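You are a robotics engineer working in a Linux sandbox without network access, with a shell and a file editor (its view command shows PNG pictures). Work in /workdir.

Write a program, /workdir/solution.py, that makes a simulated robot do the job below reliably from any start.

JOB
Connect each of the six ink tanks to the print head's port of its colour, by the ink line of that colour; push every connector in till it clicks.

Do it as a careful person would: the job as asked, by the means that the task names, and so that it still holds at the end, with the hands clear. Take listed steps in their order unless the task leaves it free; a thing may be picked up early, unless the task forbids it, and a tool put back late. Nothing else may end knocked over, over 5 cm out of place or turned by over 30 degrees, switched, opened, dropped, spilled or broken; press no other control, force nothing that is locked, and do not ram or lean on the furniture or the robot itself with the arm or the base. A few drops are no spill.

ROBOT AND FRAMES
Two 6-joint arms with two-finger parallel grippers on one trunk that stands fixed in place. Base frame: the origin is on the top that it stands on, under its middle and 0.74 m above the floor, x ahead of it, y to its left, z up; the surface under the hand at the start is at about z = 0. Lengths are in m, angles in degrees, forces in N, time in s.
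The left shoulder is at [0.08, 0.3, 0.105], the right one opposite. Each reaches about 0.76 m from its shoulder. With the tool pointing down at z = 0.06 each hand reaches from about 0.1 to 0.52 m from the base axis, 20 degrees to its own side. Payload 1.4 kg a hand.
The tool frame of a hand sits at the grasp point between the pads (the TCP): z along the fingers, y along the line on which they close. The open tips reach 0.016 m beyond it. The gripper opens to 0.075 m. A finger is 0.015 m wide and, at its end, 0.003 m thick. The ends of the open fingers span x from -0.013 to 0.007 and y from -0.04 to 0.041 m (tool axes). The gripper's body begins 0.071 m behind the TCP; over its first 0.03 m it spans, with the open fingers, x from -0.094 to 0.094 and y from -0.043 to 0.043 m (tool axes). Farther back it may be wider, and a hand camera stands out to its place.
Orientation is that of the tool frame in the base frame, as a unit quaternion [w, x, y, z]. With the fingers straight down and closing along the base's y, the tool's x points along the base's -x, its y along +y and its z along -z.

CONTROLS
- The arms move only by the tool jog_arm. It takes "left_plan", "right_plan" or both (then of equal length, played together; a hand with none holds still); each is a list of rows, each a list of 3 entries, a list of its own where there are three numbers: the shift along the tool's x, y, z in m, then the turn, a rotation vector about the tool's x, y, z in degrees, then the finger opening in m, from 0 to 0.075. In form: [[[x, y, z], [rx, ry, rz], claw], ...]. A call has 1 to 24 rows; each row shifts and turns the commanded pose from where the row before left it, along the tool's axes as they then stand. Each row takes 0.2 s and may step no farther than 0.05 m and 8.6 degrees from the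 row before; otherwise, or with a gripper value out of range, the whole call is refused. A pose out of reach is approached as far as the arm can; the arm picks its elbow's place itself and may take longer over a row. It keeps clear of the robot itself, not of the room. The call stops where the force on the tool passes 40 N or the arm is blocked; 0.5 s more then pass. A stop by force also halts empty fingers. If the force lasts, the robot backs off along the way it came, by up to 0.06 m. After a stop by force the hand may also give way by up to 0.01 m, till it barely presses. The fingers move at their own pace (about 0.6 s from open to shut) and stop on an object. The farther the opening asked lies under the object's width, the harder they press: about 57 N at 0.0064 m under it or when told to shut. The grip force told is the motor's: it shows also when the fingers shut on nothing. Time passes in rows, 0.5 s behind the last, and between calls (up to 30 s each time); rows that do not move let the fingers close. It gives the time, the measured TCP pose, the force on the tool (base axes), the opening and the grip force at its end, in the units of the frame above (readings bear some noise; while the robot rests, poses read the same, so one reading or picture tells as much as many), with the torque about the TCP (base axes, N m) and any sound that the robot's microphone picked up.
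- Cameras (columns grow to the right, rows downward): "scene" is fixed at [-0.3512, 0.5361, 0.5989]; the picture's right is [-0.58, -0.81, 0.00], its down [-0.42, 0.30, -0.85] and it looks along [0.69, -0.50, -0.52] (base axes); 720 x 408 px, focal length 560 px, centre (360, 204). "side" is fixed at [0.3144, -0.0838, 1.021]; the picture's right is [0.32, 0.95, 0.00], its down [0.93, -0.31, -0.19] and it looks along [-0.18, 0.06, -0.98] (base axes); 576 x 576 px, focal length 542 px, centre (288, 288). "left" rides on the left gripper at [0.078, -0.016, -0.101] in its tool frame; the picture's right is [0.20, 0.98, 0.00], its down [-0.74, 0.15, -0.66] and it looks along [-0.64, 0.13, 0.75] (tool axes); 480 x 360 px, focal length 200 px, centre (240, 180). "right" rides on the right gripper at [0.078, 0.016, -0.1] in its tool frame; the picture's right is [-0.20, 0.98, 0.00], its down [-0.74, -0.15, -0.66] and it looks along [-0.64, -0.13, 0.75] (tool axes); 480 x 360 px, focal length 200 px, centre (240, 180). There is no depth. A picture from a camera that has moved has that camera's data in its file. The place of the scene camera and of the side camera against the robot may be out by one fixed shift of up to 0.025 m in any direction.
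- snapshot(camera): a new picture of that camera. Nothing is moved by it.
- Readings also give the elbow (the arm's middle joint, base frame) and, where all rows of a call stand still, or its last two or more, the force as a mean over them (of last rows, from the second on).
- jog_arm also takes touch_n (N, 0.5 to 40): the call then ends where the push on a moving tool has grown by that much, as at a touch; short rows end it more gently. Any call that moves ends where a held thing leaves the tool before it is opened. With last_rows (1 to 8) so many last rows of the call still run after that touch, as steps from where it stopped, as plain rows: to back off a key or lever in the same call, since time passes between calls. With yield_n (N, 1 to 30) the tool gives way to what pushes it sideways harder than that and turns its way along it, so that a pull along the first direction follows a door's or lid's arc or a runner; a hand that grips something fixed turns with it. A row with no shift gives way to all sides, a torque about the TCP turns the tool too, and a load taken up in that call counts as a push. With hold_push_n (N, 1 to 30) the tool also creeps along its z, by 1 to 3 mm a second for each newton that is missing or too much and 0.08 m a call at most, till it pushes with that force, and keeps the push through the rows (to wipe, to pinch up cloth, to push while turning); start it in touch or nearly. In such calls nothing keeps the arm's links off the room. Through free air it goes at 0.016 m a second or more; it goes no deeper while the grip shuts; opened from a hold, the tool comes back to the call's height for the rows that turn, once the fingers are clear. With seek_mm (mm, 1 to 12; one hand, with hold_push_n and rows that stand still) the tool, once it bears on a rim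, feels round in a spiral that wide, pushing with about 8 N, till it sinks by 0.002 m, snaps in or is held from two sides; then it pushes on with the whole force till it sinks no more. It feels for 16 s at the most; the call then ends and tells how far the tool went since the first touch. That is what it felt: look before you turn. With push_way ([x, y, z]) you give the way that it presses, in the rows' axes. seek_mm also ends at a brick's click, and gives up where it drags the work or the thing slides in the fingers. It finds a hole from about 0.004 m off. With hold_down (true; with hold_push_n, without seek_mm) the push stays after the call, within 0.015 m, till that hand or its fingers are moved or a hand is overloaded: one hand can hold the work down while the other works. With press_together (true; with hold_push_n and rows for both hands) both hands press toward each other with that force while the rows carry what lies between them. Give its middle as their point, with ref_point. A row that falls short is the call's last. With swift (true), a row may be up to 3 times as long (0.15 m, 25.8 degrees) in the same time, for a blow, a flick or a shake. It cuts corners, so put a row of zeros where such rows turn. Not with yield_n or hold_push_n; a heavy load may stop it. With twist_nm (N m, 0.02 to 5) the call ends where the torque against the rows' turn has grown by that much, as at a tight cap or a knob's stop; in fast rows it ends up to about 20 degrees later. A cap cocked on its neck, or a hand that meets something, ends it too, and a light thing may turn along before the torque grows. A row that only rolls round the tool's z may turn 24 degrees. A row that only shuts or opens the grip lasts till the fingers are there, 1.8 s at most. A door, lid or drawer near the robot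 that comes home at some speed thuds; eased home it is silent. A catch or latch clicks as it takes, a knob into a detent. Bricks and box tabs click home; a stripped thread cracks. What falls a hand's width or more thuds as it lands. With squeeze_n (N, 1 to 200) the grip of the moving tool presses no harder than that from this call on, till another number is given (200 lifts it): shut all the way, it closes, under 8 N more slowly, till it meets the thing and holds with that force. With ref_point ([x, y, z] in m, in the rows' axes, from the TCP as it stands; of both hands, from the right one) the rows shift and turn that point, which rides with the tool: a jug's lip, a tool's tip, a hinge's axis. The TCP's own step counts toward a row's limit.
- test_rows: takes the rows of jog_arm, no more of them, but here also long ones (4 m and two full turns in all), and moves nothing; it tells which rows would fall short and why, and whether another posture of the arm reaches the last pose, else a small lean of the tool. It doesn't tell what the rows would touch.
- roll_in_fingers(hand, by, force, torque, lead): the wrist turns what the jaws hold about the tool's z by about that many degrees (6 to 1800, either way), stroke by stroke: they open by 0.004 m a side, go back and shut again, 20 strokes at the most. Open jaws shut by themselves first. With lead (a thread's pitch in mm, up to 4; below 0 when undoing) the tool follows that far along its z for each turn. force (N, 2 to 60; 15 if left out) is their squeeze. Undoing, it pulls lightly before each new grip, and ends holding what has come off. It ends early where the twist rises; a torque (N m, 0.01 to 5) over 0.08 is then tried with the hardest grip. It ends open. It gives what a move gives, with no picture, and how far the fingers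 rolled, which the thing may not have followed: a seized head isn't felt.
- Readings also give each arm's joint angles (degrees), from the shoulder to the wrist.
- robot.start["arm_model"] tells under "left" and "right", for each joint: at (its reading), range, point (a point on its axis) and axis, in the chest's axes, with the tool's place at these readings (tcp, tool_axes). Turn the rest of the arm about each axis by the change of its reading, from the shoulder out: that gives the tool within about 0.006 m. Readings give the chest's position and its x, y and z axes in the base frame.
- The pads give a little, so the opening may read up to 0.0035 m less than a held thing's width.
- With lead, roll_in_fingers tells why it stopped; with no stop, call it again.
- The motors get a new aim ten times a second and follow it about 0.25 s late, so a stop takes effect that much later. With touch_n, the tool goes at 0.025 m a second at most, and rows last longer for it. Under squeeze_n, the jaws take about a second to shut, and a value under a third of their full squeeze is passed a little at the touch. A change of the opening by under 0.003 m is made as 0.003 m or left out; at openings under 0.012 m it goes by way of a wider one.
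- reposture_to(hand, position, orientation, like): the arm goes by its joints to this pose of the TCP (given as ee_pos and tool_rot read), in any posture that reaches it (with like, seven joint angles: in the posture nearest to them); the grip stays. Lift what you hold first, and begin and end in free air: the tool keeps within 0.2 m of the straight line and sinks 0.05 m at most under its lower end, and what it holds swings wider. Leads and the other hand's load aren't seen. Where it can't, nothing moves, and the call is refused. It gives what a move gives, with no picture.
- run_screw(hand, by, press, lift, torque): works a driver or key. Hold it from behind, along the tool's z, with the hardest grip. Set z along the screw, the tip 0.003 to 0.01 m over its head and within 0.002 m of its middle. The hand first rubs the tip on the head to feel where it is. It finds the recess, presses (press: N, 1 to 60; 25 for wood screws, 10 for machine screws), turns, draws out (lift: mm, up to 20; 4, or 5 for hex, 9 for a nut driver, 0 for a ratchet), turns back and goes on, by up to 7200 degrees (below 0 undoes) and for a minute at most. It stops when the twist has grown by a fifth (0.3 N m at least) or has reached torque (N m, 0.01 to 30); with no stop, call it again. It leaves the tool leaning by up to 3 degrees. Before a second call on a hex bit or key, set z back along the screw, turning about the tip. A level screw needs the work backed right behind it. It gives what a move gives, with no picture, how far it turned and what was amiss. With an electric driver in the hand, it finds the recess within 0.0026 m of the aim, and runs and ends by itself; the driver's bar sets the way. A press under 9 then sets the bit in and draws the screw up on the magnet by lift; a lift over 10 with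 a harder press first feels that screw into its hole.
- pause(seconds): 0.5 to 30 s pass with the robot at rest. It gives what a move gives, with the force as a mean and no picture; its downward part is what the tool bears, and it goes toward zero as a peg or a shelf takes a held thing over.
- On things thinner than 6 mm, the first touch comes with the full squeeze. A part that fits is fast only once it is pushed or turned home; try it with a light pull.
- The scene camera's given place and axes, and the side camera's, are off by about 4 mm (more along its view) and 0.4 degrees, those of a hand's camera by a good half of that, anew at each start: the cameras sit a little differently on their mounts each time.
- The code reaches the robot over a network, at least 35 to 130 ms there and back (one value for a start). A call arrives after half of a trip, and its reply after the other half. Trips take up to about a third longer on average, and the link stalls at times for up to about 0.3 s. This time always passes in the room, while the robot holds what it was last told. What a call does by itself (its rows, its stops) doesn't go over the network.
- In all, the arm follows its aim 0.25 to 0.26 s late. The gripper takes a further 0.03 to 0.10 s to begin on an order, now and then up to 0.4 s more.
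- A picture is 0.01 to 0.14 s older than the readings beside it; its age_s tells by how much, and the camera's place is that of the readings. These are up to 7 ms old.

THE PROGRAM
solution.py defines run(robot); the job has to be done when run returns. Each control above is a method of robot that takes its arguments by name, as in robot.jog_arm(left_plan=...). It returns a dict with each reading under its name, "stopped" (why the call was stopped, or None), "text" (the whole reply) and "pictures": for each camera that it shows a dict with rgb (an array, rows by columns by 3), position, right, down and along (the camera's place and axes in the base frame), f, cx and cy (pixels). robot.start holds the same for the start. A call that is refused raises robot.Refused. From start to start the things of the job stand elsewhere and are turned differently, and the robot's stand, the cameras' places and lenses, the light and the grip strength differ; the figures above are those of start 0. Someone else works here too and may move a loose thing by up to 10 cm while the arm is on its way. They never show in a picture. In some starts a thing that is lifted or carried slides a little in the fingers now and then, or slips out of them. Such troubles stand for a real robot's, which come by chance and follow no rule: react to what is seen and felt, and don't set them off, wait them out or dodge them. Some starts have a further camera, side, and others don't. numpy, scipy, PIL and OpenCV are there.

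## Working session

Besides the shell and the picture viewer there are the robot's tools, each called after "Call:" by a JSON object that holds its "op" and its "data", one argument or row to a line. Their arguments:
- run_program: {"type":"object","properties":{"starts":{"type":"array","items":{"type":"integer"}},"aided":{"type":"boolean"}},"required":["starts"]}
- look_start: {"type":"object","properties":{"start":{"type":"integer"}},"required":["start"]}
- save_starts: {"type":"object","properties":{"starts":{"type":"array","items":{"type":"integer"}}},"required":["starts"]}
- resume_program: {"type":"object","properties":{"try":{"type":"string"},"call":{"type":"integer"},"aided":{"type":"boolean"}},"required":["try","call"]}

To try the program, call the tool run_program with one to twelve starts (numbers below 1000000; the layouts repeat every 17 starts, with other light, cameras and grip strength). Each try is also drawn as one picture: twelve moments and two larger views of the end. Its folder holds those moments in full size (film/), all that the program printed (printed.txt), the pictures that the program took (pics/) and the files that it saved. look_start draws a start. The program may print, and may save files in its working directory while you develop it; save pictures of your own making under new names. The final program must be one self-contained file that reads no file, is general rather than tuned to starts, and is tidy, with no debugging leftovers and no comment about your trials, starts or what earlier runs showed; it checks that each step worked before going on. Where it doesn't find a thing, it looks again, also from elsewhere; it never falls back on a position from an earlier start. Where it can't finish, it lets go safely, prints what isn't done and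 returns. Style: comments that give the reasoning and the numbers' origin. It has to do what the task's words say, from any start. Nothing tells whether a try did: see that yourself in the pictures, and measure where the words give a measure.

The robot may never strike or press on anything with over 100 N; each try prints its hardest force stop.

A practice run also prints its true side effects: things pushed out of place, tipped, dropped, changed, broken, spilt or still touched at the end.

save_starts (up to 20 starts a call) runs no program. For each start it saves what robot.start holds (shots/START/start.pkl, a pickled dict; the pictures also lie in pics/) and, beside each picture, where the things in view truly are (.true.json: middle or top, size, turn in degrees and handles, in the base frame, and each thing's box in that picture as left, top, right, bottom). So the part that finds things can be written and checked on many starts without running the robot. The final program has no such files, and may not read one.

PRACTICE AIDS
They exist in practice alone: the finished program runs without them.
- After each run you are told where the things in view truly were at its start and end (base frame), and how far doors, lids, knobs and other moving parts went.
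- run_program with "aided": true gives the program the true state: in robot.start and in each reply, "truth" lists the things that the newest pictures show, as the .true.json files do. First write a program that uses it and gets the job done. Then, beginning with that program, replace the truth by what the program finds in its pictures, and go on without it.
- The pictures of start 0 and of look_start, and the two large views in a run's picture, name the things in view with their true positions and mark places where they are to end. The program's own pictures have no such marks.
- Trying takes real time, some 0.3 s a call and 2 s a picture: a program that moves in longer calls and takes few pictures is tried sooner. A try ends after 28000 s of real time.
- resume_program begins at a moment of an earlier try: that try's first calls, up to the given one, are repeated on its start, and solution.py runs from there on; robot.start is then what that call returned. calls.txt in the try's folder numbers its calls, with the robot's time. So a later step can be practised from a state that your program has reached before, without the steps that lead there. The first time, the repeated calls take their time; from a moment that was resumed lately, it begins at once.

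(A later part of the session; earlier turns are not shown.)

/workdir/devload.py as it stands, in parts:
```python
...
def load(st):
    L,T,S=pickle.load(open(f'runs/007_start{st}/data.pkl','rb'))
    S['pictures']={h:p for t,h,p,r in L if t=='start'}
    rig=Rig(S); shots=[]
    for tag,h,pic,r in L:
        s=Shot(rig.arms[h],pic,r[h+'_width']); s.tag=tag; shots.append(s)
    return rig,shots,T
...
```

```bash
cd /workdir
cp solution.py v1_solution.py; cut -c1-170 runs/009_start0/dev.txt | head -120
```

```text
boxes [ 0.4264  0.1592 -0.0145  0.4216 -0.1704 -0.0142] 12 loose
 choose magenta cost 0.8 [0.3251 0.3005 0.0075] 90 box 0 left [-8. 43.] None t 66.4
   down [ 0.2  1.  -0.5] moved 2.7 None
   grip 0.0138
   held [ 1.4  1.5 14.1] tilt 44.1 c 0.52 rings 6 bias [-0.1 -1.3  0.7] place [-38.4   0.1  32.6] w 0.0138
   held [ 2.1  1.4 12.7] tilt 44.4 c 0.52 rings 6 bias [-0.4 -1.   0.9] place [-17.6   1.4   2.3] w 0.0138
   lined [-2.8  0.1  1.8]
   press [8.  0.  0.5] 0.0 -> [ 5.2  0.1 -0.8] yt [-1.2 44.1] F [-5.9, 0.6, 0.5] 
   press [6.7 0.  0. ] 3.0 -> [ 5.7 -0.6 -0.7] yt [-1.3 44.3] F [-5.0, 1.0, -0.9] 
   press [7.2 0.  0. ] 6.0 -> [ 7.7  0.5 -0.1] yt [-1.  44.8] F [-7.1, 2.2, -5.8] 
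   press [9.2 0.  0. ] 9.0 -> [ 9.4  1.3 -0.2] yt [-1.  45.2] F [-7.0, 0.6, -2.8] 
   press [10.9  0.   0. ] 12.0 -> [10.7  1.4  0.1] yt [-1.  45.4] F [-13.4, 1.0, -7.1] 
   press [12.2  0.   0. ] 15.0 -> [14.5  1.6  1. ] yt [-0.7 45.8] F [-13.5, 2.5, -13.3] snap
   press [14.5  0.   0. ] 0.0 -> [13.5 -0.6 -0.6] yt [-1.2 44.2] F [-5.1, 1.3, 5.5] 
 PLUGGED magenta 0 t 105.5
 choose magenta cost 1.0 [ 0.335  -0.1846  0.0075] -79 box 1 left [ 0. 43.] None t 116.6
   down [-0.7  1.2 -4.3] moved 4.2 None
   grip 0.0149
   held [-2.4  1.8 13.3] tilt 43.8 c 0.42 rings 10 bias [-0.4  0.3  0.3] place [-36.9   1.6  31.3] w 0.0149
   held [-1.4  1.6 12.4] tilt 45.8 c 0.50 rings 8 bias [-1.4 -0.8  0.7] place [-18.8  -2.3   3.4] w 0.0149
   lined [-3.   2.9 -1.4]
   press [8.  0.  0.5] 0.0 -> [ 4.6  0.5 -0.1] yt [-1.1 45. ] F [-5.1, 6.7, -1.9] 
   press [6.1 0.  0. ] 3.0 -> [6.  0.6 0.7] yt [-1.  45.3] F [-2.9, -3.1, -0.2] 
   press [7.5 0.  0. ] 6.0 -> [7.5 1.  0.6] yt [-0.7 45.6] F [-8.2, 2.1, -4.0] 
   press [9. 0. 0.] 9.0 -> [9.9 1.6 0.7] yt [-0.4 46. ] F [-13.5, 4.0, -3.1] 
   press [11.4  0.   0. ] 12.0 -> [11.6  2.3  0.2] yt [-0.4 46. ] F [-19.8, 7.7, -3.0] 
   press [13.1  0.   0. ] 15.0 -> [12.1  2.7  0.8] yt [-0.3 46.2] F [-18.2, 1.4, -1.0] 
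   press [13.6  0.   0. ] 18.0 -> [14.7  2.3  1. ] yt [-0.  46.7] F [-17.8, 1.6, -4.8] snap
   press [14.7  0.   0. ] 0.0 -> [13.1 -0.5  1. ] yt [-1.1 45.3] F [3.5, -5.8, -0.6] 
 PLUGGED magenta 1 t 153.2
 choose black cost 1.0 [0.3067 0.2122 0.0075] 90 box 0 right [ 0. 43.] None t 155.6
   down [1.7 2.5 1.5] moved 1.5 None
   grip 0.0138
 choose black cost 0.0 [0.3555 0.1853 0.0075] 7 box 0 left [ 0. 43.] None t 234.4
   not there / not possible (array([0.3677, 0.2033, 0.0075]), np.float64(-161.45915590261646))
 choose black cost 1.7 [ 0.3061 -0.2478  0.0075] -81 box 1 right [ 8. 43.] None t 238.1
   down [-0.2 -0.9 -0.1] moved 1.0 None
   grip 0.0143
   held [ 0.6 -1.1 14. ] tilt 43.8 c 0.70 rings 7 bias [ 0.5 -0.3  0.1] place [-36.1  -1.4  33.7] w 0.0141
   held [ 1.1 -0.9 13.5] tilt 44.1 c 0.68 rings 7 bias [-0.3  1.3  0.4] place [-18.5   2.9   2.3] w 0.0141
   lined [-7.2 -0.7  0.3]
   press [8.  0.  0.5] 0.0 -> [3.9 0.  0.8] yt [-0.5 43.3] F [-7.2, -3.6, 2.7] 
   press [5.4 0.  0. ] 3.0 -> [5.9 0.1 0.8] yt [-0.7 44.1] F [-3.3, -0.2, 3.2] 
   press [7.4 0.  0. ] 6.0 -> [ 7.  -0.9  0.5] yt [-0.9 44.3] F [-8.0, 1.0, 4.3] 
   press [8.5 0.  0. ] 9.0 -> [ 7.9 -1.6  1.2] yt [-1.1 44.5] F [-13.4, -2.5, -6.0] 
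   press [9.4 0.  0. ] 12.0 -> [11.1 -2.   0.7] yt [-1.4 45. ] F [-12.8, -0.4, 0.4] snap
   press [11.1  0.   0. ] 0.0 -> [10.6  1.2  0.9] yt [-0.9 43.7] F [-0.2, -0.9, -0.4] 
 PLUGGED black 1 t 271.9
 choose black cost 0.0 [0.3371 0.2337 0.0075] 53 box 0 left [ 0. 43.] None t 287.5
   down [-0.8 -0.7  0.2] moved 3.2 None
   grip 0.0144
   held [-0.3  2.3 15.7] tilt 45.0 c 0.49 rings 7 bias [-0.4  0.7  0.4] place [-36.9   1.9  31. ] w 0.0143
   held [ 0.8  1.6 13.7] tilt 44.4 c 0.50 rings 7 bias [-0.9 -1.   0.4] place [-20.2  -6.    1.2] w 0.0143
   lined [-4.5  0.2  1.1]
   press [8.  0.  0.5] 0.0 -> [ 6.2 -0.  -1.6] yt [-1.  43.9] F [-4.5, 1.2, 1.9] 
   press [7.7 0.  0. ] 3.0 -> [ 7.1 -0.2 -1.3] yt [-0.8 44.2] F [-6.9, 3.7, -1.4] 
   press [8.6 0.  0. ] 6.0 -> [ 8.6  0.8 -0.9] yt [-0.7 44.5] F [-9.1, 1.2, -4.1] 
   press [10.1  0.   0. ] 9.0 -> [11.2  1.4 -0.3] yt [-0.4 45. ] F [-6.2, -2.0, -0.7] 
   press [12.7  0.   0. ] 12.0 -> [13.9  2.1 -0.6] yt [-0.3 45.1] F [-20.5, 2.5, 1.5] 
   press [15.4  0.   0. ] 15.0 -> [17.7  2.1 -0.2] yt [-0.4 45.5] F [-20.3, 1.7, -1.8] snap
   press [15.5  0.   0. ] 0.0 -> [15.9 -1.1 -0.7] yt [-1.  44.5] F [3.4, -1.9, 0.8] 
 PLUGGED black 0 t 315.9
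 choose cyan cost 1.6 [0.2949 0.1498 0.0075] 73 box 0 left [-16.  43.] None t 317.8
   down [-0.4 -0.9  0.3] moved 4.6 None
   grip 0.0138
   held [-1.6  1.6 15.8] tilt 40.2 c 0.50 rings 5 bias [-0.4 -2.1  0.3] place [-35.5  -5.3  33.6] w 0.0138
   held [-1.9  1.5 16. ] tilt 39.6 c 0.49 rings 4 bias [-0.3 -2.3  0.6] place [-13.3   2.3  -0.4] w 0.0138
   lined [-5.6 -0.1 -0.5]
   press [8.  0.  0.5] 0.0 -> [ 6.2 -0.5 -0.4] yt [-0.9 40.6] F [-3.1, -0.7, -0.6] 
   press [7.7 0.  0. ] 3.0 -> [11.3 -0.8  2.2] yt [-0.8 42. ] F [-1.9, -1.8, 0.6] 
   press [12.8  0.   0. ] 6.0 -> [15.7 -0.3  2.3] yt [-0.8 42. ] F [-11.4, -1.2, -2.5] 
   press [17.  0.  0.] 9.0 -> [19.4 -0.3  2.2] yt [-1. 42.] F [-18.7, 0.4, -0.3] 
   press [17.  0.  0.] 12.0 -> [21.2  0.1  2.9] yt [-0.8 42.6] F [-17.1, -1.2, -5.3] snap
   press [15.5  0.   0. ] 0.0 -> [19.6 -0.8  1.9] yt [-1.1 42. ] F [-0.4, -2.9, -1.5] 
 PLUGGED cyan 0 t 347.6
 choose cyan cost 1.0 [ 0.2806 -0.1639  0.0075] -111 box 1 left [ 0. 43.] None t 356.9
   down [ 0.2  0.  -1.4] moved 7.0 None
   grip 0.0141
   held [-2.1  1.8 13. ] tilt 43.1 c 0.52 rings 10 bias [-0.8  0.   0.2] place [-38.    0.7  32.8] w 0.014
   held [-1.7  1.7 12.4] tilt 43.1 c 0.50 rings 8 bias [-0.6 -0.4  0.4] place [-15.3   1.7   3.2] w 0.014
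   lined [-6.2 -0.3  1. ]
   press [8.  0.  0.5] 0.0 -> [ 5.8  0.5 -1.1] yt [-0.9 42.7] F [-4.7, 8.0, -1.3] 
   press [7.3 0.  0. ] 3.0 -> [ 7.8  0.9 -0.9] yt [-0.8 43.2] F [-5.1, 1.2, 1.0] 
   press [9.3 0.  0. ] 6.0 -> [10.7  1.1 -0.7] yt [-0.5 43.4] F [-6.6, 0.2, 0.5] 
   press [12.2  0.   0. ] 9.0 -> [12.5  1.8 -0.6] yt [-0.3 43.4] F [-15.5, 7.6, -1.5] 
   press [14.  0.  0.] 12.0 -> [13.7  2.2 -0.9] yt [-0.5 43.4] F [-19.4, 8.9, -2.5] 
   press [15.2  0.   0. ] 15.0 -> [17.1  2.   0.1] yt [ 0.1 43.8] F [-16.5, 2.9, -1.8] snap
   press [15.5  0.   0. ] 0.0 -> [16.1  0.5 -1. ] yt [-0.9 42.9] F [0.7, -5.3, 4.8] 
 PLUGGED cyan 1 t 391.8
 choose orange cost 1.2 [0.2472 0.2854 0.0075] 81 box 0 left [-8. 43.] None t 393.7
   down [0.4 0.3 0.9] moved 7.0 None
   grip 0.0138
   held [ 0.7  1.9 14.2] tilt 43.3 c 0.52 rings 7 bias [0.1 1.2 0.1] place [-37.1   3.1  31.2] w 0.0138
   held [ 1.5  1.7 13. ] tilt 43.9 c 0.50 rings 6 bias [-1.  -0.4  0.4] place [-17.6  -2.6   2.4] w 0.0138
   lined [-6.3 -0.2  0.4]
   press [8.  0.  0.5] 0.0 -> [ 5.2 -1.6  0.3] yt [-0.8 44. ] F [-3.9, 1.9, -0.1] 
   press [6.7 0.  0. ] 3.0 -> [ 6.4 -0.3 -0.2] yt [-0.8 44.6] F [-3.3, 1.1, -0.2] 
   press [7.9 0.  0. ] 6.0 -> [8.4 0.5 0.2] yt [-0.5 44.9] F [-5.6, 1.3, -0.6] 
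   press [9.9 0.  0. ] 9.0 -> [11.7  0.8  0.5] yt [-0.3 45.2] F [-12.7, 3.7, -4.4] 
   press [13.2  0.   0. ] 12.0 -> [14.7  1.4  0. ] yt [-0.4 45.1] F [-17.8, 2.7, 4.3] 
   press [16.2  0.   0. ] 15.0 -> [17.4  1.9  0.4] yt [-0.1 45.2] F [-22.7, 4.6, -1.5] 
   press [17.  0.  0.] 18.0 -> [19.4  2.3  0.6] yt [ 0.1 45.4] F [-20.1, -0.1, 1.9] snap
   press [15.5  0.   0. ] 0.0 -> [16.2 -1.5 -0.2] yt [-0.8 44.6] F [2.6, -1.3, 2.0] 
 PLUGGED orange 0 t 420.6
 choose orange cost 2.7 [ 0.2268 -0.2708  0.0075] -95 box 1 right [0. 0.] (array([ 0.26  , -0.3308,  0.0075]), -90) t 433.9
   down [-0.4  0.1 -0.6] moved 4.5 None
   grip 0.0143
 choose orange cost 0.0 [ 0.263  -0.332   0.0075] -90 box 1 right [ 0. 43.] None t 456.0
   down [ 0.3 -0.4 -0.3] moved 2.9 None
   grip 0.014
   held [-0.7 -1.1 14.2] tilt 43.5 c 0.66 rings 5 bias [0.  0.1 0.5] place [-34.8   0.3  34.1] w 0.014
   held [-0.2 -1.  13.2] tilt 43.2 c 0.62 rings 4 bias [0.2 0.3 0. ] place [-17.1   0.3   0.4] w 0.014
   lined [-6.2  0.1  1. ]
   press [8.  0.  0.5] 0.0 -> [ 5.5  0.7 -0.4] yt [-0.8 42.3] F [-7.1, 0.0, 3.7] 
   press [7. 0. 0.] 3.0 -> [ 6.5  0.2 -0.4] yt [-0.8 42.6] F [-9.2, 0.5, -1.1] 
   press [8. 0. 0.] 6.0 -> [ 7.5 -0.1 -0.6] yt [-0.6 43. ] F [-13.2, 0.0, 1.6] 
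   press [9. 0. 0.] 9.0 -> [ 8.3 -0.3 -1.2] yt [-0.7 43.5] F [-13.8, 1.0, 8.1] 
   press [9.8 0.  0. ] 12.0 -> [11.1 -0.1 -0.6] yt [-0.7 44. ] F [-18.2, -2.1, -6.7] snap
   press [11.1  0.   0. ] 0.0 -> [11.5  1.   0.3] yt [-0.5 43.2] F [4.7, 0.7, 0.4] 
 PLUGGED orange 1 t 485.9
```

View /workdir/runs/009_start0/film.png

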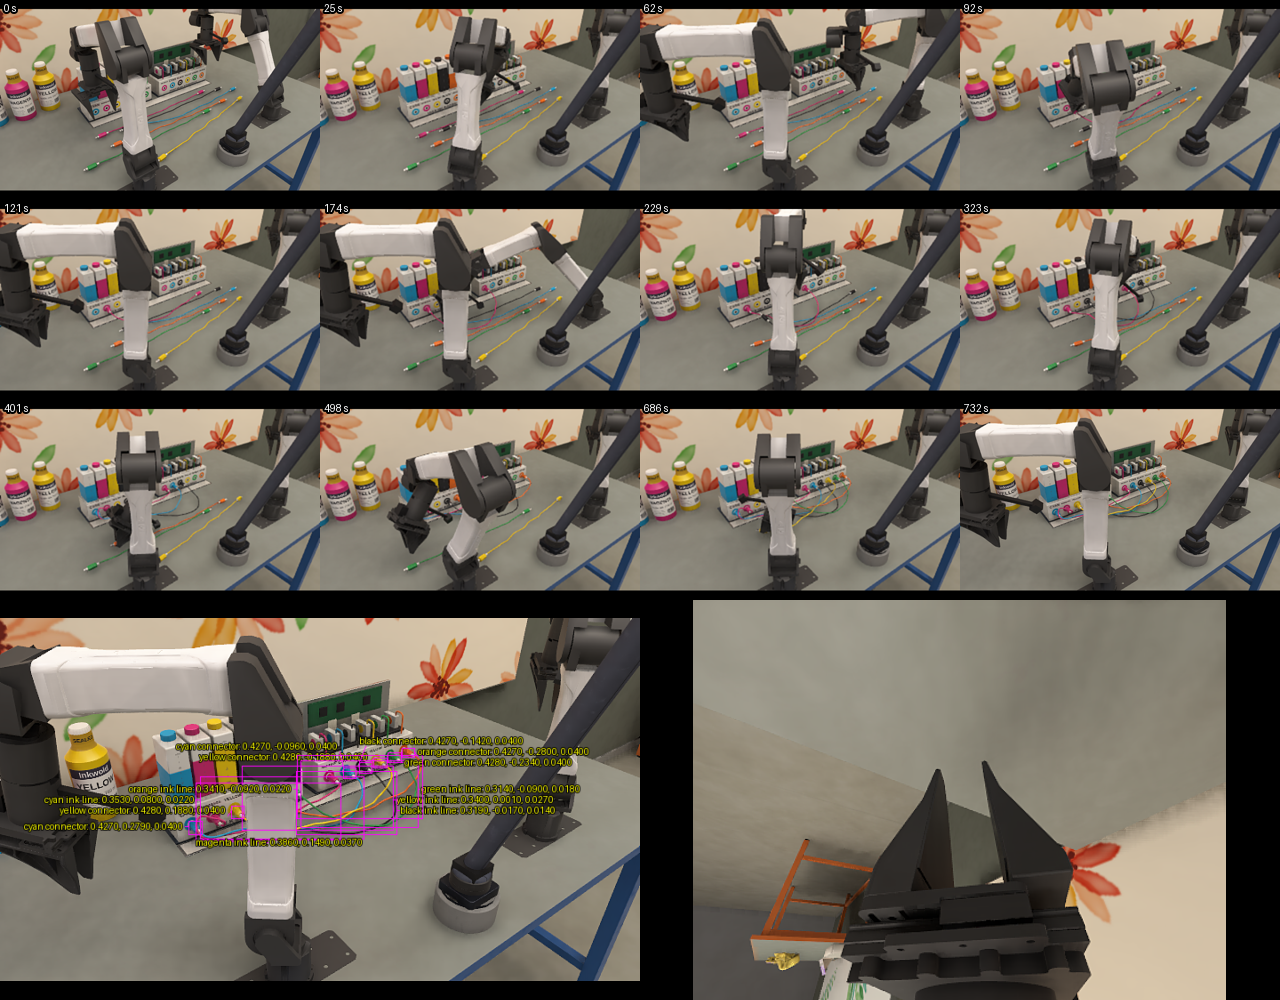

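```bash
cd /workdir && cat > lg.sh <<'E'
#!/bin/bash
# compact log: drop press lines except those with snap / last
grep -v "^   press\|^   lined" "$1/dev.txt" | cut -c1-${2:-150}
E
chmod +x lg.sh; ./lg.sh runs/009_start1 | grep -v "^   held" | head -90
```

```text
boxes [ 0.435   0.1707  0.0121  0.439  -0.1592  0.0134] 12 loose
 choose magenta cost 0.8 [0.3433 0.2751 0.0075] 90 box 0 left [-8. 43.] None t 67.1
   down [ 1.4  2.1 -0.1] moved 1.7 None
   grip 0.0138
   STOP stopped in row 2 (left hand): the arm was blocked; the commanded pose is now the measured one {'stops so far': 1}
   STOP stopped in row 12 (left hand): the arm was blocked; the commanded pose is now the measured one {'stops so far': 2}
   STOP stopped in row 6 (left hand): the force on the tool passed its limit at 40 N (the readings are from after the stop); the {'stops so far': '3, 
   STOP stopped in row 6 (left hand): the force on the tool passed its limit at 40 N (the readings are from after the stop); the {'stops so far': '4, 
   STOP stopped in row 4 (left hand): the force on the tool passed its limit at 40 N (the readings are from after the stop); the {'stops so far': '5, 
   STOP stopped in row 3 (left hand): the force on the tool passed its limit at 40 N (the readings are from after the stop); the {'stops so far': '6, 
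   STOP stopped in row 1 (left hand): the force on the tool passed its limit at 40 N (the readings are from after the stop); the {'stops so far': '7, 
 choose magenta cost 0.0 [0.3544 0.2547 0.0075] 22 box 0 left [ 0. 43.] None t 175.2
   down [-0.3  0.2 -0.3] moved 1.9 None
   grip 0.0145
 PLUGGED magenta 0 t 207.3
 choose magenta cost 1.0 [ 0.3488 -0.2037  0.0075] -85 box 1 left [ 0. 43.] None t 217.9
   down [-0.2 -0.7 -0.2] moved 4.3 None
   grip 0.0145
 PLUGGED magenta 1 t 253.9
 choose green cost 0.8 [ 0.3658 -0.0934  0.0075] -67 box 1 right [ 8. 43.] None t 255.9
   not there / not possible []
 choose green cost 1.6 [ 0.3685 -0.0953  0.0075] -70 box 1 right [16. 43.] None t 276.4
   not there / not possible []
 choose green cost 1.6 [ 0.368  -0.0951  0.0075] -71 box 1 right [16. 43.] None t 285.1
   not there / not possible []
 choose green cost 1.6 [ 0.3685 -0.0953  0.0075] -71 box 1 right [16. 43.] None t 293.9
   not there / not possible []
 choose green cost 1.6 [ 0.3684 -0.0953  0.0075] -71 box 1 right [16. 43.] None t 302.6
   not there / not possible []
 choose green cost 1.6 [ 0.3682 -0.0957  0.0075] -71 box 1 right [16. 43.] None t 311.4
   not there / not possible []
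 choose green cost 1.6 [ 0.3685 -0.0953  0.0075] -71 box 1 right [16. 43.] None t 320.2
   not there / not possible []
 choose green cost 1.6 [ 0.3686 -0.0953  0.0075] -71 box 1 right [16. 43.] None t 328.9
   not there / not possible []
 choose green cost 1.6 [ 0.3684 -0.095   0.0075] -71 box 1 right [16. 43.] None t 337.5
   not there / not possible []
 choose orange cost 1.5 [0.2755 0.2624 0.0075] 91 box 0 right [ 0. 43.] None t 341.8
   down [0.5 1.7 1. ] moved 3.7 None
   grip 0.0138
 PLUGGED orange 0 t 373.6
 choose orange cost 1.6 [ 0.3075 -0.2618  0.0075] -90 box 1 right [16. 43.] None t 379.4
   down [-0.  -0.3 -0.9] moved 4.4 None
   grip 0.0138
 PLUGGED orange 1 t 408.1
 choose cyan cost 0.0 [0.257  0.3471 0.0075] 90 box 0 left [ 0. 43.] None t 410.1
   down [0.  0.5 0.6] moved 1.9 None
   grip 0.0138
   STOP stopped in row 2 (left hand): the arm was blocked; the commanded pose is now the measured one {'heard': 'snap', 'stops so far': '8, the hardes
 PLUGGED cyan 0 t 446.8
 choose cyan cost 1.0 [ 0.2459 -0.1318  0.0075] -93 box 1 left [ 0. 43.] None t 458.2
   down [-0.4 -0.  -0.8] moved 2.7 None
   grip 0.014
 PLUGGED cyan 1 t 492.0
 choose yellow cost 3.4 [0.1753 0.1802 0.0075] 87 box 0 left [180.   0.] (array([0.24  , 0.3002, 0.0075]), 75) t 494.0
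   down [ 0.1 -0.8 -0.2] moved 2.4 None
   grip 0.014
 choose yellow cost 0.0 [0.2419 0.3016 0.0075] 75 box 0 left [ 0. 43.] None t 565.0
   down [ 0.3  0.9 -0.2] moved 6.4 None
   grip 0.014
 PLUGGED yellow 0 t 602.3
 choose yellow cost 4.8 [ 0.1655 -0.1966  0.0075] -105 box 1 right [180. -15.] (array([ 0.28  , -0.2266,  0.0075]), -45) t 614.5
   down [-1.   0.1 -0.8] moved 2.2 None
   grip 0.0145
 choose yellow cost 1.6 [ 0.2792 -0.2265  0.0075] -79 box 1 right [16. 43.] None t 641.0
   down [0.2 0.5 0.7] moved 4.4 None
   grip 0.0138
 PLUGGED yellow 1 t 670.8
 choose black cost 1.0 [0.3105 0.2077 0.0075] 90 box 0 right [ 0. 43.] None t 672.7
   down [1.1 0.1 0.2] moved 6.7 None
   grip 0.0138
 PLUGGED black 0 t 700.3
 choose black cost 0.8 [ 0.292  -0.277   0.0075] -83 box 1 right [ 8. 43.] None t 708.3
   down [-0.4  0.2 -0.4] moved 4.8 None
   grip 0.0143
 PLUGGED black 1 t 740.0
```

```bash
cd /workdir && ./lg.sh runs/009_start4 | grep -v "^   held" | head -150
```

```text
boxes [ 0.4539  0.1127 -0.0004  0.4542 -0.2173 -0.0004] 12 loose
 choose magenta cost 0.8 [0.3886 0.227  0.0075] 88 box 0 left [-8. 43.] None t 68.6
   not there / not possible (array([0.3876, 0.2254, 0.0075]), np.float64(90.0))
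 choose magenta cost 1.3 [ 0.3884 -0.2777  0.0075] -88 box 1 right [ 0. 43.] None t 84.5
   not there / not possible (array([ 0.3877, -0.2796,  0.0075]), np.float64(-90.0))
 choose magenta cost 1.6 [0.3876 0.2254 0.0075] 90 box 0 left [-16.  43.] None t 101.5
   down [ 0.3  0.3 -0.4] moved 0.1 None
   grip 0.0144
 PLUGGED magenta 0 t 143.3
 choose magenta cost 0.0 [ 0.3835 -0.2446  0.0075] -75 box 1 right [ 0. 43.] None t 154.7
   down [0.1 0.1 0.2] moved 2.0 None
   grip 0.0147
 PLUGGED magenta 1 t 184.8
 choose black cost 0.1 [ 0.3567 -0.3156  0.0075] -90 box 1 right [ 0. 43.] None t 186.9
   down [0.9 0.2 0.9] moved 1.5 None
   grip 0.0138
   STOP stopped in row 2 (right hand): the arm was blocked; the commanded pose is now the measured one {'stops so far': 1}
   STOP stopped in row 11 (right hand): the arm was blocked; the commanded pose is now the measured one {'stops so far': 2}
   STOP stopped in row 12 (right hand): the force on the tool passed its limit at 40 N (the readings are from after the stop); t {'stops so far': '3, 
   STOP stopped in row 7 (right hand): the force on the tool passed its limit at 40 N (the readings are from after the stop); th {'stops so far': '4, 
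   STOP stopped in row 4 (right hand): the force on the tool passed its limit at 41 N (the readings are from after the stop); th {'stops so far': '5, 
   STOP stopped in row 4 (right hand): the force on the tool passed its limit at 42 N (the readings are from after the stop); th {'stops so far': '6, 
   STOP stopped in row 1 (right hand): the force on the tool passed its limit at 43 N (the readings are from after the stop); th {'stops so far': '7, 
   STOP stopped in row 1 (right hand): the force on the tool passed its limit at 41 N (the readings are from after the stop); th {'stops so far': '8, 
   STOP stopped in row 1 (right hand): the force on the tool passed its limit at 42 N (the readings are from after the stop); th {'stops so far': '9, 
   STOP stopped in row 1 (right hand): the force on the tool passed its limit at 42 N (the readings are from after the stop); th {'stops so far': '10,
   STOP stopped in row 2 (right hand): the arm was blocked; the commanded pose is now the measured one {'stops so far': '11, the hardest at 43 N'}
   STOP stopped in row 12 (right hand): the arm was blocked; the commanded pose is now the measured one {'stops so far': '12, the hardest at 43 N'}
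   STOP stopped in row 6 (right hand): the force on the tool passed its limit at 40 N (the readings are from after the stop); th {'stops so far': '13,
   STOP stopped in row 5 (right hand): the held thing left the tool; the commanded pose is now the measured one {'stops so far': '13, the hardest at 4
   STOP stopped in row 5 (right hand): the force on the tool passed its limit at 51 N (the readings are from after the stop); th {'stops so far': '14,
 NOT FOUND black
 NOT FOUND black
 NOT FOUND black
 choose black cost 3.6 [0.3501 0.2114 0.0075] 81 box 0 left [-8. 43.] None t 597.6
   down [ 0.8 -0.6 -0.9] moved 2.0 None
   grip 0.0138
 PLUGGED black 0 t 631.7
 NOT FOUND black
 NOT FOUND black
 NO PLAN black [(array([ 0.4555, -0.1736,  0.0075]), np.float64(170.83267527790682))]
 NO PLAN black [(array([ 0.4555, -0.1736,  0.0075]), np.float64(170.83267527790682))]
 choose orange cost 0.8 [ 0.3148 -0.246   0.0075] -81 box 1 right [ 8. 43.] None t 837.5
   down [ 0.4  0.2 -0.4] moved 2.4 None
   grip 0.0138
 PLUGGED orange 1 t 877.0
 choose orange cost 1.0 [0.2653 0.0916 0.0075] 89 box 0 right [ 0. 43.] None t 886.9
   down [ 0.1 -0.5 -0.1] moved 4.0 None
   grip 0.0154
 PLUGGED orange 0 t 922.6
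 choose cyan cost 1.2 [ 0.2741 -0.3614  0.0075] -92 box 1 right [ 0. 43.] None t 924.6
   down [-0.4 -0.8 -0.6] moved 9.6 None
   grip 0.0144
 PLUGGED cyan 1 t 955.1
 NOT FOUND cyan
 NOT FOUND cyan
 NOT FOUND cyan
 NOT FOUND cyan
 NOT FOUND cyan
 NOT FOUND cyan
 NOT FOUND cyan
 NOT FOUND cyan
 choose green cost 0.9 [0.1863 0.2258 0.0075] 95 box 0 right [ 0. 43.] None t 1378.2
   down [ 0.1 -0.9 -1.6] moved 6.7 None
   grip 0.0141
 PLUGGED green 0 t 1411.7
 choose green cost 0.0 [ 0.2381 -0.3204  0.0075] -71 box 1 right [ 0. 43.] None t 1416.9
   down [-0.8 -0.2 -1. ] moved 3.8 None
   grip 0.0141
   STOP stopped in row 2 (right hand): the arm was blocked; the commanded pose is now the measured one {'heard': 'snap', 'stops so far': '15, the hard
 PLUGGED green 1 t 1449.1
 choose yellow cost 0.0 [ 0.1947 -0.4183  0.0075] -89 box 1 right [ 0. 43.] None t 1451.1
   down [ 0.1 -1.   0.5] moved 5.6 None
   grip 0.0141
 PLUGGED yellow 1 t 1479.6
 choose yellow cost 1.0 [0.1899 0.1025 0.0075] 82 box 0 right [ 0. 43.] None t 1493.7
   down [ 0.6 -1.  -0.5] moved 5.5 None
   grip 0.0141
 PLUGGED yellow 0 t 1534.3
```

```bash
cd /workdir && sed -n 2,48p runs/009_start1/dev.txt | cut -c1-150; echo ....; awk '/choose black cost 0.1/{f=1} f{print; n++} n>42{exit}' runs/009_start4/dev.txt | cut -c1-150
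```

```text
 choose magenta cost 0.8 [0.3433 0.2751 0.0075] 90 box 0 left [-8. 43.] None t 67.1
   down [ 1.4  2.1 -0.1] moved 1.7 None
   grip 0.0138
   held [ 1.8 -0.4 13.7] tilt 43.6 c 0.62 rings 6 bias [-0.4 -0.2 -0.1] place [-37.8  -1.3  29.8] w 0.0138
   held [ 1.1 -0.4 13. ] tilt 43.6 c 0.62 rings 6 bias [ 0.4 -0.2  0.2] place [-15.6  -0.1   1.8] w 0.0138
   lined [-6.   0.6  0.3]
   press [8.  0.  0.5] 0.0 -> [ 5.3 -0.   0. ] yt [ 0.8 42.9] F [-7.3, 0.8, 2.5] 
   press [6.8 0.  0. ] 3.0 -> [5.2 0.5 0. ] yt [ 0.7 43.4] F [-2.7, 0.0, 0.2] 
   press [6.7 0.  0. ] 6.0 -> [ 6.3  0.3 -0.2] yt [ 0.7 44. ] F [-6.3, 0.3, -4.2] 
   press [7.8 0.  0. ] 9.0 -> [ 6.7  0.  -0.3] yt [ 0.8 44. ] F [-12.0, 1.8, -8.8] 
   press [8.2 0.  0. ] 12.0 -> [ 7.3  0.6 -0.8] yt [ 0.9 44.3] F [-11.2, 1.0, -5.6] 
   press [8.8 0.  0. ] 15.0 -> [ 7.2  0.9 -1.3] yt [ 0.8 44.6] F [-15.1, -0.9, -8.3] 
   press [8.7 0.  0. ] 18.0 -> [ 8.1  1.  -1.1] yt [ 0.8 45.1] F [-16.6, -0.2, -7.8] 
   STOP stopped in row 2 (left hand): the arm was blocked; the commanded pose is now the measured one {'stops so far': 1}
   press [9.6 0.  0. ] 21.0 -> [ 2.7  0.8 -6.7] yt [ 0.5 43.7] F [3.4, -0.6, -2.8] 
   STOP stopped in row 12 (left hand): the arm was blocked; the commanded pose is now the measured one {'stops so far': 2}
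   press [4.2 0.  0. ] 24.0 -> [ 1.7  0.8 -5.8] yt [ 0.7 45.3] F [1.0, 0.3, -6.0] 
   STOP stopped in row 6 (left hand): the force on the tool passed its limit at 40 N (the readings are from after the stop); the {'stops so far': '3, 
   press [3.2 0.  0. ] 27.0 -> [ 0.5  0.  -6.1] yt [ 0.5 46.1] F [5.5, -0.1, -7.2] 
   STOP stopped in row 6 (left hand): the force on the tool passed its limit at 40 N (the readings are from after the stop); the {'stops so far': '4, 
   press [2. 0. 0.] 30.0 -> [-1.   0.9 -6.3] yt [ 0.7 46.6] F [3.5, -0.7, -7.1] 
   STOP stopped in row 4 (left hand): the force on the tool passed its limit at 40 N (the readings are from after the stop); the {'stops so far': '5, 
   press [0.5 0.  0. ] 33.0 -> [-2.7  0.6 -6.5] yt [ 0.7 47.2] F [1.2, -0.2, -6.1] 
   press [-2.7  0.   0. ] 0.0 -> [ 9.5 -2.   7.3] yt [ 0.7 46.9] F [13.3, 0.6, -22.2] 
   STOP stopped in row 3 (left hand): the force on the tool passed its limit at 40 N (the readings are from after the stop); the {'stops so far': '6, 
   press [-12.    0.    0.5] 0.0 -> [ 8.8 -1.6  7.7] yt [ 1.  47.9] F [-1.3, 2.0, -2.7] 
   STOP stopped in row 1 (left hand): the force on the tool passed its limit at 40 N (the readings are from after the stop); the {'stops so far': '7, 
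   held [ 2.5 -0.9 14. ] tilt 39.3 c 0.51 rings 5 bias [ 0.3  1.1 -0.1] place [ 5.8 -0.1  9.6] w 0.0136
   lined [ 2.6 -1.2  6.5]
   press [8.  0.  0.5] 0.0 -> [2.2 0.5 0.3] yt [ 0.8 40.3] F [0.7, -0.8, 7.7] 
   press [-12.    0.    0.5] 0.0 -> [-52.6   4.8 -22.1] yt [-0.4 31.4] F [4.0, -0.6, 0.1] 
   held [ 4.  -1.4 14.7] tilt 39.0 c 0.66 rings 6 bias [-0.3 -0.3 -0.2] place [-20.3  -2.   -0.1] w 0.0136
   lined [-4.2 -0.4  3.7]
   press [8. 0. 4.] 0.0 -> [-0.9 -0.2 -0.4] yt [ 0.2 39.2] F [-8.1, -0.6, 1.6] 
   press [-12.   0.   4.] 0.0 -> [-9.8 -2.3  5.5] yt [-0.  41.5] F [2.6, -0.1, -1.0] 
   held [ 4.9 -1.3 14.8] tilt 42.7 c 0.64 rings 6 bias [ 0.2  0.6 -0.2] place [-18.3   1.9  -7.2] w 0.0136
   lined [-5.6  0.3 -4.2]
   press [ 8.  0. -3.] 0.0 -> [ -4.6   0.4 -10.8] yt [ 0.1 39.7] F [-7.8, 0.0, -0.3] 
   press [-12.   0.  -3.] 0.0 -> [-10.3  -0.5  -1.6] yt [-0.1 42.8] F [3.5, 0.0, 0.6] 
   held [ 4.2 -1.2 16.1] tilt 45.0 c 0.65 rings 5 bias [ 0.1  0.9 -0.3] place [-11.7   2.    1. ] w 0.0136
   lined [-5.5  2.7  0.9]
   press [8. 3. 1.] 0.0 -> [-0.1  2.5 -3.8] yt [ 0.1 43.3] F [-9.4, -0.2, 1.9] 
   press [-12.   3.   1.] 0.0 -> [-9.   2.9  2.7] yt [ 0.  45.5] F [3.2, -0.7, 0.1] 
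   held [ 3.8 -0.7 17.2] tilt 46.2 c 0.62 rings 6 bias [ 0.1  0.8 -0.5] place [-14.8  -2.7   0.7] w 0.0136
   lined [-4.7 -3.6  0.8]
   press [ 8. -3.  1.] 0.0 -> [-2.8 -2.7 -6.9] yt [ 0.3 43.6] F [-8.8, 0.3, 0.5] 
   press [-12.  -3.   1.] 0.0 -> [-10.7  -3.2   2.3] yt [ 0.2 46.1] F [3.8, 0.0, 0.0] 
....
 choose black cost 0.1 [ 0.3567 -0.3156  0.0075] -90 box 1 right [ 0. 43.] None t 186.9
   down [0.9 0.2 0.9] moved 1.5 None
   grip 0.0138
   held [ 0.5  1.8 16.4] tilt 44.8 c 0.50 rings 7 bias [ 0.3 -0.8  0.2] place [-36.5  -0.2  29.7] w 0.0138
   held [ 0.3  1.9 15.7] tilt 44.8 c 0.50 rings 6 bias [-0.1  0.9  0.7] place [-16.6   1.7   2.3] w 0.0138
   lined [-4.2 -0.4  0.7]
   press [8.  0.  0.5] 0.0 -> [ 3.3 -0.1 -1.8] yt [ 0.3 44. ] F [-9.4, -0.6, 4.2] 
   press [-12.    0.    0.5] 0.0 -> [-11.6   0.5   0. ] yt [ 0.6 45. ] F [3.1, 0.5, -1.6] 
   held [ 0.2  1.9 15.2] tilt 44.5 c 0.52 rings 6 bias [ 0.4 -0.5  0.3] place [-15.5  -1.4   0.7] w 0.0138
   lined [-4.6 -0.6  0.7]
   press [8.  0.  0.5] 0.0 -> [ 3.5 -1.  -0.1] yt [-0.3 43.8] F [-9.6, -1.6, 3.8] 
   press [5. 0. 0.] 3.0 -> [ 4.  -0.8 -0.6] yt [-0.2 44.4] F [-4.8, -0.4, 4.4] 
   press [5.5 0.  0. ] 6.0 -> [ 5.  -0.4 -0. ] yt [-0.3 44.9] F [-9.3, -3.2, -4.5] 
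   press [6.5 0.  0. ] 9.0 -> [ 6.2 -0.5 -0.2] yt [-0.4 45.4] F [-11.3, -2.3, -2.4] 
   press [7.7 0.  0. ] 12.0 -> [ 7.2 -0.7 -0.7] yt [-0.6 45. ] F [-20.2, -1.6, -2.4] 
   press [8.7 0.  0. ] 15.0 -> [ 6.8 -0.3 -1. ] yt [-0.5 45.4] F [-19.7, -0.6, -1.1] 
   press [8.3 0.  0. ] 18.0 -> [ 7.2 -0.4 -1. ] yt [-0.4 45.4] F [-23.0, -1.9, -6.0] 
   STOP stopped in row 2 (right hand): the arm was blocked; the commanded pose is now the measured one {'stops so far': 1}
   press [8.7 0.  0. ] 21.0 -> [ 4.6 -1.3 -4.4] yt [-0.1 44.8] F [3.3, 0.5, -1.2] 
   STOP stopped in row 11 (right hand): the arm was blocked; the commanded pose is now the measured one {'stops so far': 2}
   press [6.1 0.  0. ] 24.0 -> [ 3.7 -1.2 -3.8] yt [-0.2 45.4] F [0.1, 0.4, -3.9] 
   STOP stopped in row 12 (right hand): the force on the tool passed its limit at 40 N (the readings are from after the stop); t {'stops so far': '3, 
   press [5.2 0.  0. ] 27.0 -> [ 3.  -1.  -3.7] yt [-0.3 46. ] F [1.6, -0.1, -4.8] 
   STOP stopped in row 7 (right hand): the force on the tool passed its limit at 40 N (the readings are from after the stop); th {'stops so far': '4, 
   press [4.5 0.  0. ] 30.0 -> [ 2.2 -0.8 -3.7] yt [-0.4 46.8] F [5.2, 1.5, -9.3] 
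   STOP stopped in row 4 (right hand): the force on the tool passed its limit at 41 N (the readings are from after the stop); th {'stops so far': '5, 
   press [3.7 0.  0. ] 33.0 -> [ 0.8 -0.2 -4.7] yt [-0.3 47. ] F [5.7, 0.5, -5.7] 
   press [0.8 0.  0. ] 0.0 -> [9.6 0.8 5.1] yt [-0.6 46.7] F [10.8, -2.9, -17.7] 
   STOP stopped in row 4 (right hand): the force on the tool passed its limit at 42 N (the readings are from after the stop); th {'stops so far': '6, 
   press [-12.    0.    0.5] 0.0 -> [9.8 0.3 5.9] yt [-0.9 48.2] F [-1.0, -0.7, -5.1] 
   STOP stopped in row 1 (right hand): the force on the tool passed its limit at 43 N (the readings are from after the stop); th {'stops so far': '7, 
   held [ 3.3  2.4 17.8] tilt 48.8 c 0.51 rings 5 bias [-0.  -0.1  0.1] place [5.6 0.8 0.2] w 0.0134
   STOP stopped in row 1 (right hand): the force on the tool passed its limit at 41 N (the readings are from after the stop); th {'stops so far': '8, 
   STOP stopped in row 1 (right hand): the force on the tool passed its limit at 42 N (the readings are from after the stop); th {'stops so far': '9, 
   STOP stopped in row 1 (right hand): the force on the tool passed its limit at 42 N (the readings are from after the stop); th {'stops so far': '10,
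   lined [4.2 2.  6.6]
   press [8. 0. 4.] 0.0 -> [4.4 1.  4.2] yt [-0.2 48.3] F [2.3, -0.7, -9.7] 
   press [5.9 0.  0. ] 3.0 -> [3.9 1.1 3.2] yt [ 0.  48.6] F [3.3, 1.7, -2.0] 
   press [5.4 0.  0. ] 6.0 -> [4.1 0.4 3. ] yt [-0.2 49. ] F [-0.1, 0.3, -5.1] 
   press [5.6 0.  0. ] 9.0 -> [3.7 0.2 3.1] yt [-0.1 49.3] F [-5.2, -0.3, -7.2] 
   press [5.2 0.  0. ] 12.0 -> [ 3.9 -0.   3.1] yt [-0.3 49.6] F [-3.7, 2.8, -5.0] 
   press [5.4 0.  0. ] 15.0 -> [3.6 0.2 2.6] yt [-0.2 49.6] F [-8.0, 1.6, -5.2] 
   press [5.1 0.  0. ] 18.0 -> [3.5 0.2 2.5] yt [-0.4 49.7] F [-14.2, 0.2, -5.8] 
```

```bash
cd /workdir && ./lg.sh runs/009_start12 130| grep -v "^   held" | uniq -c | head -120
```

```text
      1 boxes [ 0.4368 -0.0283  0.0204  0.4426 -0.358   0.0143] 12 loose
      1  choose magenta cost 1.0 [0.3435 0.0681 0.0075] 92 box 0 right [ 0. 43.] None t 67.2
      1    down [ 0.2 -0.8  0.4] moved 2.0 None
      1    grip 0.0137
      1  PLUGGED magenta 0 t 102.7
      1  choose magenta cost 0.0 [ 0.3575 -0.394   0.0075] -77 box 1 right [ 0. 43.] None t 110.7
      1    down [-0.6  0.1 -1.2] moved 2.9 None
      1    grip 0.0144
      1  PLUGGED magenta 1 t 138.2
      1  choose black cost 0.0 [ 0.3365 -0.0262  0.0075] 90 box 0 right [ 0. 43.] None t 140.5
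      1    down [ 0.3 -0.4 -1. ] moved 4.1 None
      1    grip 0.0139
      1  PLUGGED black 0 t 171.4
      1  choose black cost 0.0 [ 0.2818 -0.4869  0.0075] -91 box 1 right [ 0. 43.] None t 186.8
      1    down [ 0.  -0.5 -0.4] moved 2.9 None
      1    grip 0.0144
      1  PLUGGED black 1 t 209.9
      1  choose cyan cost 1.0 [ 0.2601 -0.045   0.0075] 95 box 0 right [ 0. 43.] None t 212.3
      1    down [-0.8 -0.3  0.8] moved 5.1 None
      1    grip 0.0137
      1  PLUGGED cyan 0 t 236.4
      1  choose cyan cost 0.0 [ 0.3102 -0.3575  0.0075] -79 box 1 right [ 0. 43.] None t 246.9
      1    not there / not possible []
      1  choose cyan cost 0.0 [ 0.3102 -0.3593  0.0075] -77 box 1 right [ 0. 43.] None t 262.1
      1    not there / not possible []
      1  choose cyan cost 0.0 [ 0.3101 -0.3599  0.0075] -77 box 1 right [ 0. 43.] None t 274.2
      1    not there / not possible []
      1  choose cyan cost 0.0 [ 0.3103 -0.3597  0.0075] -79 box 1 right [ 0. 43.] None t 287.1
      1    not there / not possible []
      1  choose cyan cost 0.0 [ 0.3101 -0.3594  0.0075] -79 box 1 right [ 0. 43.] None t 299.9
      1    not there / not possible []
      1  choose cyan cost 0.0 [ 0.3103 -0.3597  0.0075] -79 box 1 right [ 0. 43.] None t 312.6
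      1    not there / not possible []
      1  choose cyan cost 0.0 [ 0.3091 -0.3599  0.0075] -76 box 1 right [ 0. 43.] None t 327.0
      1    not there / not possible []
      1  choose cyan cost 0.0 [ 0.3106 -0.3595  0.0075] -79 box 1 right [ 0. 43.] None t 337.8
      1    not there / not possible []
      1  choose orange cost 0.0 [ 0.2962 -0.4347  0.0075] -88 box 1 right [ 0. 43.] None t 344.1
      1    down [ 0.  -1.4  0.3] moved 7.1 None
      1    grip 0.0139
      1    STOP stopped in row 2 (right hand): the arm was blocked; the commanded pose is now the measured one {'stops so far': 1}
      1    STOP stopped in row 11 (right hand): the arm was blocked; the commanded pose is now the measured one {'stops so far': 2}
      1    STOP stopped in row 11 (right hand): the force on the tool passed its limit at 40 N (the readings are from after the stop); t {
      1    STOP stopped in row 13 (right hand): the force on the tool passed its limit at 49 N (the readings are from after the stop); t {
      1    STOP stopped in row 2 (right hand): the arm was blocked (hand on something outside); the commanded pose is now the measured o {
      1    STOP stopped in row 12 (right hand): the force on the tool passed its limit at 51 N (the readings are from after the stop); t {
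      1    STOP stopped in row 11 (right hand): the force on the tool passed its limit at 46 N (the readings are from after the stop); t {
      1    STOP stopped in row 2 (right hand): the arm was blocked (hand on something outside); the commanded pose is now the measured o {
      1    STOP stopped in row 11 (right hand): the force on the tool passed its limit at 40 N (the readings are from after the stop); t {
      1    STOP stopped in row 2 (right hand): the arm was blocked (hand on something outside); the commanded pose is now the measured o {
      1    STOP stopped in row 12 (right hand): the force on the tool passed its limit at 42 N (the readings are from after the stop); t {
      1    STOP stopped in row 2 (right hand): the arm was blocked (hand on something outside); the commanded pose is now the measured o {
      1    STOP stopped in row 12 (right hand): the force on the tool passed its limit at 47 N (the readings are from after the stop); t {
      1    STOP stopped in row 1 (right hand): the arm was blocked (hand on something outside); the commanded pose is now the measured o {
      1    STOP stopped in row 12 (right hand): the force on the tool passed its limit at 50 N (the readings are from after the stop); t {
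      1  choose orange cost 0.0 [ 0.2595 -0.0581  0.0075] 93 box 0 right [ 0. 43.] None t 506.6
      1    down [-0.1  1.   0.2] moved 6.5 None
      1    grip 0.0139
      1  PLUGGED orange 0 t 540.7
      1  choose orange cost 0.0 [ 0.3481 -0.5035  0.0075] -37 box 1 right [ 0. 43.] None t 548.5
      1    down [ 0.2 -0.3 -0.8] moved 2.2 None
      1    grip 0.0146
      1  PLUGGED orange 1 t 570.3
      1  choose green cost 0.0 [ 0.2194 -0.3634  0.0075] -88 box 1 right [ 0. 43.] None t 572.3
      1    down [ 0.4 -0.1 -0.2] moved 2.8 None
      1    grip 0.0139
      1  PLUGGED green 1 t 606.0
      1  choose green cost 0.1 [ 0.2198 -0.0267  0.0075] 96 box 0 right [ 0. 43.] None t 618.9
      1    down [-0.  -0.1  0.1] moved 9.2 None
      1    grip 0.0143
      1  PLUGGED green 0 t 653.8
      1  choose yellow cost 0.0 [0.1936 0.0036 0.0075] 81 box 0 right [ 0. 43.] None t 656.1
      1    down [-0.4 -0.6 -0.3] moved 4.9 None
      1    grip 0.0139
      1  PLUGGED yellow 0 t 680.3
      8  NOT FOUND yellow
```

```bash
cd /workdir && awk '/choose black cost 0.1/{f=1} f{n++; if(n>43)print} /NOT FOUND black/{if(f)exit}' runs/009_start4/dev.txt | cut -c1-135; grep -h snap runs/009*/dev.txt | grep press | awk '{for(i=1;i<=NF;i++) if($i=="->") printf "%s ", $(i-1)}'; echo; tail -5 runs/009_start4/calls.txt | cut -c1-200; ls runs/009_start4
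```

```text
   press [5. 0. 0.] 21.0 -> [3.3 0.5 2.7] yt [-0.4 50.1] F [-19.1, -1.3, -12.3] 
   STOP stopped in row 2 (right hand): the arm was blocked; the commanded pose is now the measured one {'stops so far': '11, the hardes
   press [4.8 0.  0. ] 24.0 -> [-1.9 -0.3 -3. ] yt [ 0.2 48.6] F [3.4, 1.1, -4.3] 
   STOP stopped in row 12 (right hand): the arm was blocked; the commanded pose is now the measured one {'stops so far': '12, the harde
   press [-0.4  0.   0. ] 27.0 -> [-2.5  0.7 -2.3] yt [ 0.1 50.1] F [0.2, -1.2, -3.0] 
   STOP stopped in row 6 (right hand): the force on the tool passed its limit at 40 N (the readings are from after the stop); th {'stop
   press [-1.  0.  0.] 30.0 -> [-3.4  0.5 -2.7] yt [-0.  50.6] F [5.3, 0.1, -7.9] 
   STOP stopped in row 5 (right hand): the held thing left the tool; the commanded pose is now the measured one {'stops so far': '13, t
   press [-1.9  0.   0. ] 33.0 -> [25.8  2.  47. ] yt [-1.8 60.9] F [-1.3, 0.1, 0.2] 
   STOP stopped in row 5 (right hand): the force on the tool passed its limit at 51 N (the readings are from after the stop); th {'stop
   press [15.5  0.   0. ] 0.0 -> [25.2 -0.2 33.5] yt [-1.3 54.3] F [-0.2, 1.8, 5.3] 
   press [-12.   0.   4.] 0.0 -> [-15.8   0.3   2.4] yt [ 0.4 48.3] F [3.4, 0.8, -1.2] 
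 NOT FOUND black
15.0 18.0 12.0 15.0 12.0 15.0 18.0 12.0 15.0 15.0 18.0 9.0 18.0 15.0 15.0 12.0 21.0 9.0 15.0 18.0 12.0 18.0 15.0 15.0 21.0 9.0 12.0 12.0 12.0 18.0 12.0 18.0 15.0 18.0 12.0 15.0 18.0 18.0 21.0 21.0 15.0 18.0 
881 1541.7 s jog_arm
882 1544.9 s jog_arm
883 1545.7 s jog_arm
884 1546.5 s jog_arm
885 1547.3 s jog_arm
calls.txt
dev.txt
film
film.png
pics
printed.txt
shots.pkl
solution.py
```

```bash
cd /workdir && cat > ls_shots.py <<'E'
import sys,pickle,numpy as np
np.set_printoptions(precision=3,suppress=True,linewidth=200)
d=pickle.load(open(sys.argv[1]+'/shots.pkl','rb')); L=d['shots']
for i in eval(sys.argv[2]):
    if i<len(L): l=L[i]; print(i,l['tag'],l['hand'],l['tool_pos'],[(c,m[:2],round(np.degrees(h))) for c,m,h in l.get('found',[])])
E
python3 ls_shots.py runs/009_start1 "range(32,42)"; python3 ls_shots.py runs/009_start12 "range(34,42)";  python3 ls_shots.py runs/009_start0 "range(22,40)"
```

```text
32 held left [ 0.382 -0.046  0.056] []
33 hover right [ 0.36  -0.084  0.08 ] []
34 over right [ 0.286 -0.094  0.158] [('cyan', array([ 0.243, -0.161]), -91), ('orange', array([ 0.304, -0.239]), -93), ('green', array([ 0.368, -0.095]), -70), ('black', array([ 0.267, -0.299]), -90)]
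35 hover right [ 0.363 -0.085  0.08 ] []
36 over right [ 0.285 -0.095  0.158] [('cyan', array([ 0.242, -0.16 ]), -91), ('orange', array([ 0.304, -0.239]), -93), ('green', array([ 0.368, -0.095]), -71), ('black', array([ 0.266, -0.298]), -90)]
37 hover right [ 0.361 -0.085  0.08 ] []
38 over right [ 0.286 -0.095  0.159] [('cyan', array([ 0.243, -0.161]), -91), ('orange', array([ 0.305, -0.239]), -93), ('green', array([ 0.369, -0.095]), -71), ('black', array([ 0.267, -0.299]), -90)]
39 hover right [ 0.363 -0.085  0.08 ] []
40 over right [ 0.286 -0.095  0.159] [('cyan', array([ 0.243, -0.161]), -92), ('orange', array([ 0.304, -0.239]), -93), ('green', array([ 0.368, -0.095]), -71), ('black', array([ 0.267, -0.299]), -90)]
41 hover right [ 0.362 -0.086  0.08 ] []
34 held right [0.36  0.085 0.085] []
35 held right [0.381 0.088 0.052] []
36 over right [ 0.287 -0.54   0.16 ] [('cyan', array([ 0.31 , -0.358]), -79), ('orange', array([ 0.299, -0.421]), -90)]
37 hover right [ 0.309 -0.348  0.08 ] []
38 over right [ 0.28  -0.357  0.159] [('cyan', array([ 0.31 , -0.359]), -77), ('orange', array([ 0.299, -0.424]), -90)]
39 hover right [ 0.307 -0.348  0.08 ] []
40 over right [ 0.282 -0.359  0.159] [('cyan', array([ 0.31, -0.36]), -77), ('orange', array([ 0.3  , -0.424]), -90)]
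41 hover right [ 0.306 -0.348  0.08 ] []
22 held left [ 0.366 -0.059  0.052] []
23 hover right [0.307 0.197 0.081] [('black', array([0.308, 0.213]), 91)]
24 over left [0.271 0.149 0.161] [('orange', array([0.25 , 0.278]), 80)]
25 over right [ 0.271 -0.291  0.158] [('cyan', array([ 0.269, -0.345]), -87), ('black', array([ 0.306, -0.247]), -82), ('black', array([ 0.306, -0.248]), -82)]
26 over right [ 0.271 -0.299  0.161] [('cyan', array([ 0.269, -0.345]), -87), ('black', array([ 0.306, -0.248]), -81)]
27 over left [0.271 0.1   0.161] [('orange', array([0.25 , 0.279]), 81)]
28 over left [0.171 0.098 0.159] [('yellow', array([0.107, 0.197]), 100), ('orange', array([0.253, 0.278]), 81), ('green', array([ 0.213, -0.115]), -89), ('green', array([0.206, 0.394]), 90)]
29 over left [0.27  0.303 0.161] [('orange', array([0.249, 0.276]), 81), ('green', array([0.202, 0.391]), 91), ('black', array([0.356, 0.185]), 7)]
30 hover left [0.343 0.183 0.081] [('black', array([0.368, 0.203]), -161)]
31 hover right [ 0.306 -0.238  0.078] [('black', array([ 0.305, -0.248]), -81)]
32 held right [ 0.348 -0.147  0.085] []
33 held right [ 0.366 -0.144  0.053] []
34 over left [0.271 0.203 0.16 ] [('orange', array([0.25 , 0.278]), 80), ('green', array([0.204, 0.394]), 90)]
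35 over left [0.27  0.301 0.159] [('orange', array([0.249, 0.275]), 81), ('green', array([0.202, 0.391]), 91), ('black', array([0.337, 0.234]), 53)]
36 hover left [0.328 0.226 0.08 ] [('black', array([0.337, 0.237]), 54)]
37 held left [0.349 0.137 0.083] []
38 held left [0.368 0.13  0.051] []
39 hover left [0.293 0.142 0.081] [('cyan', array([0.295, 0.154]), 70)]
```

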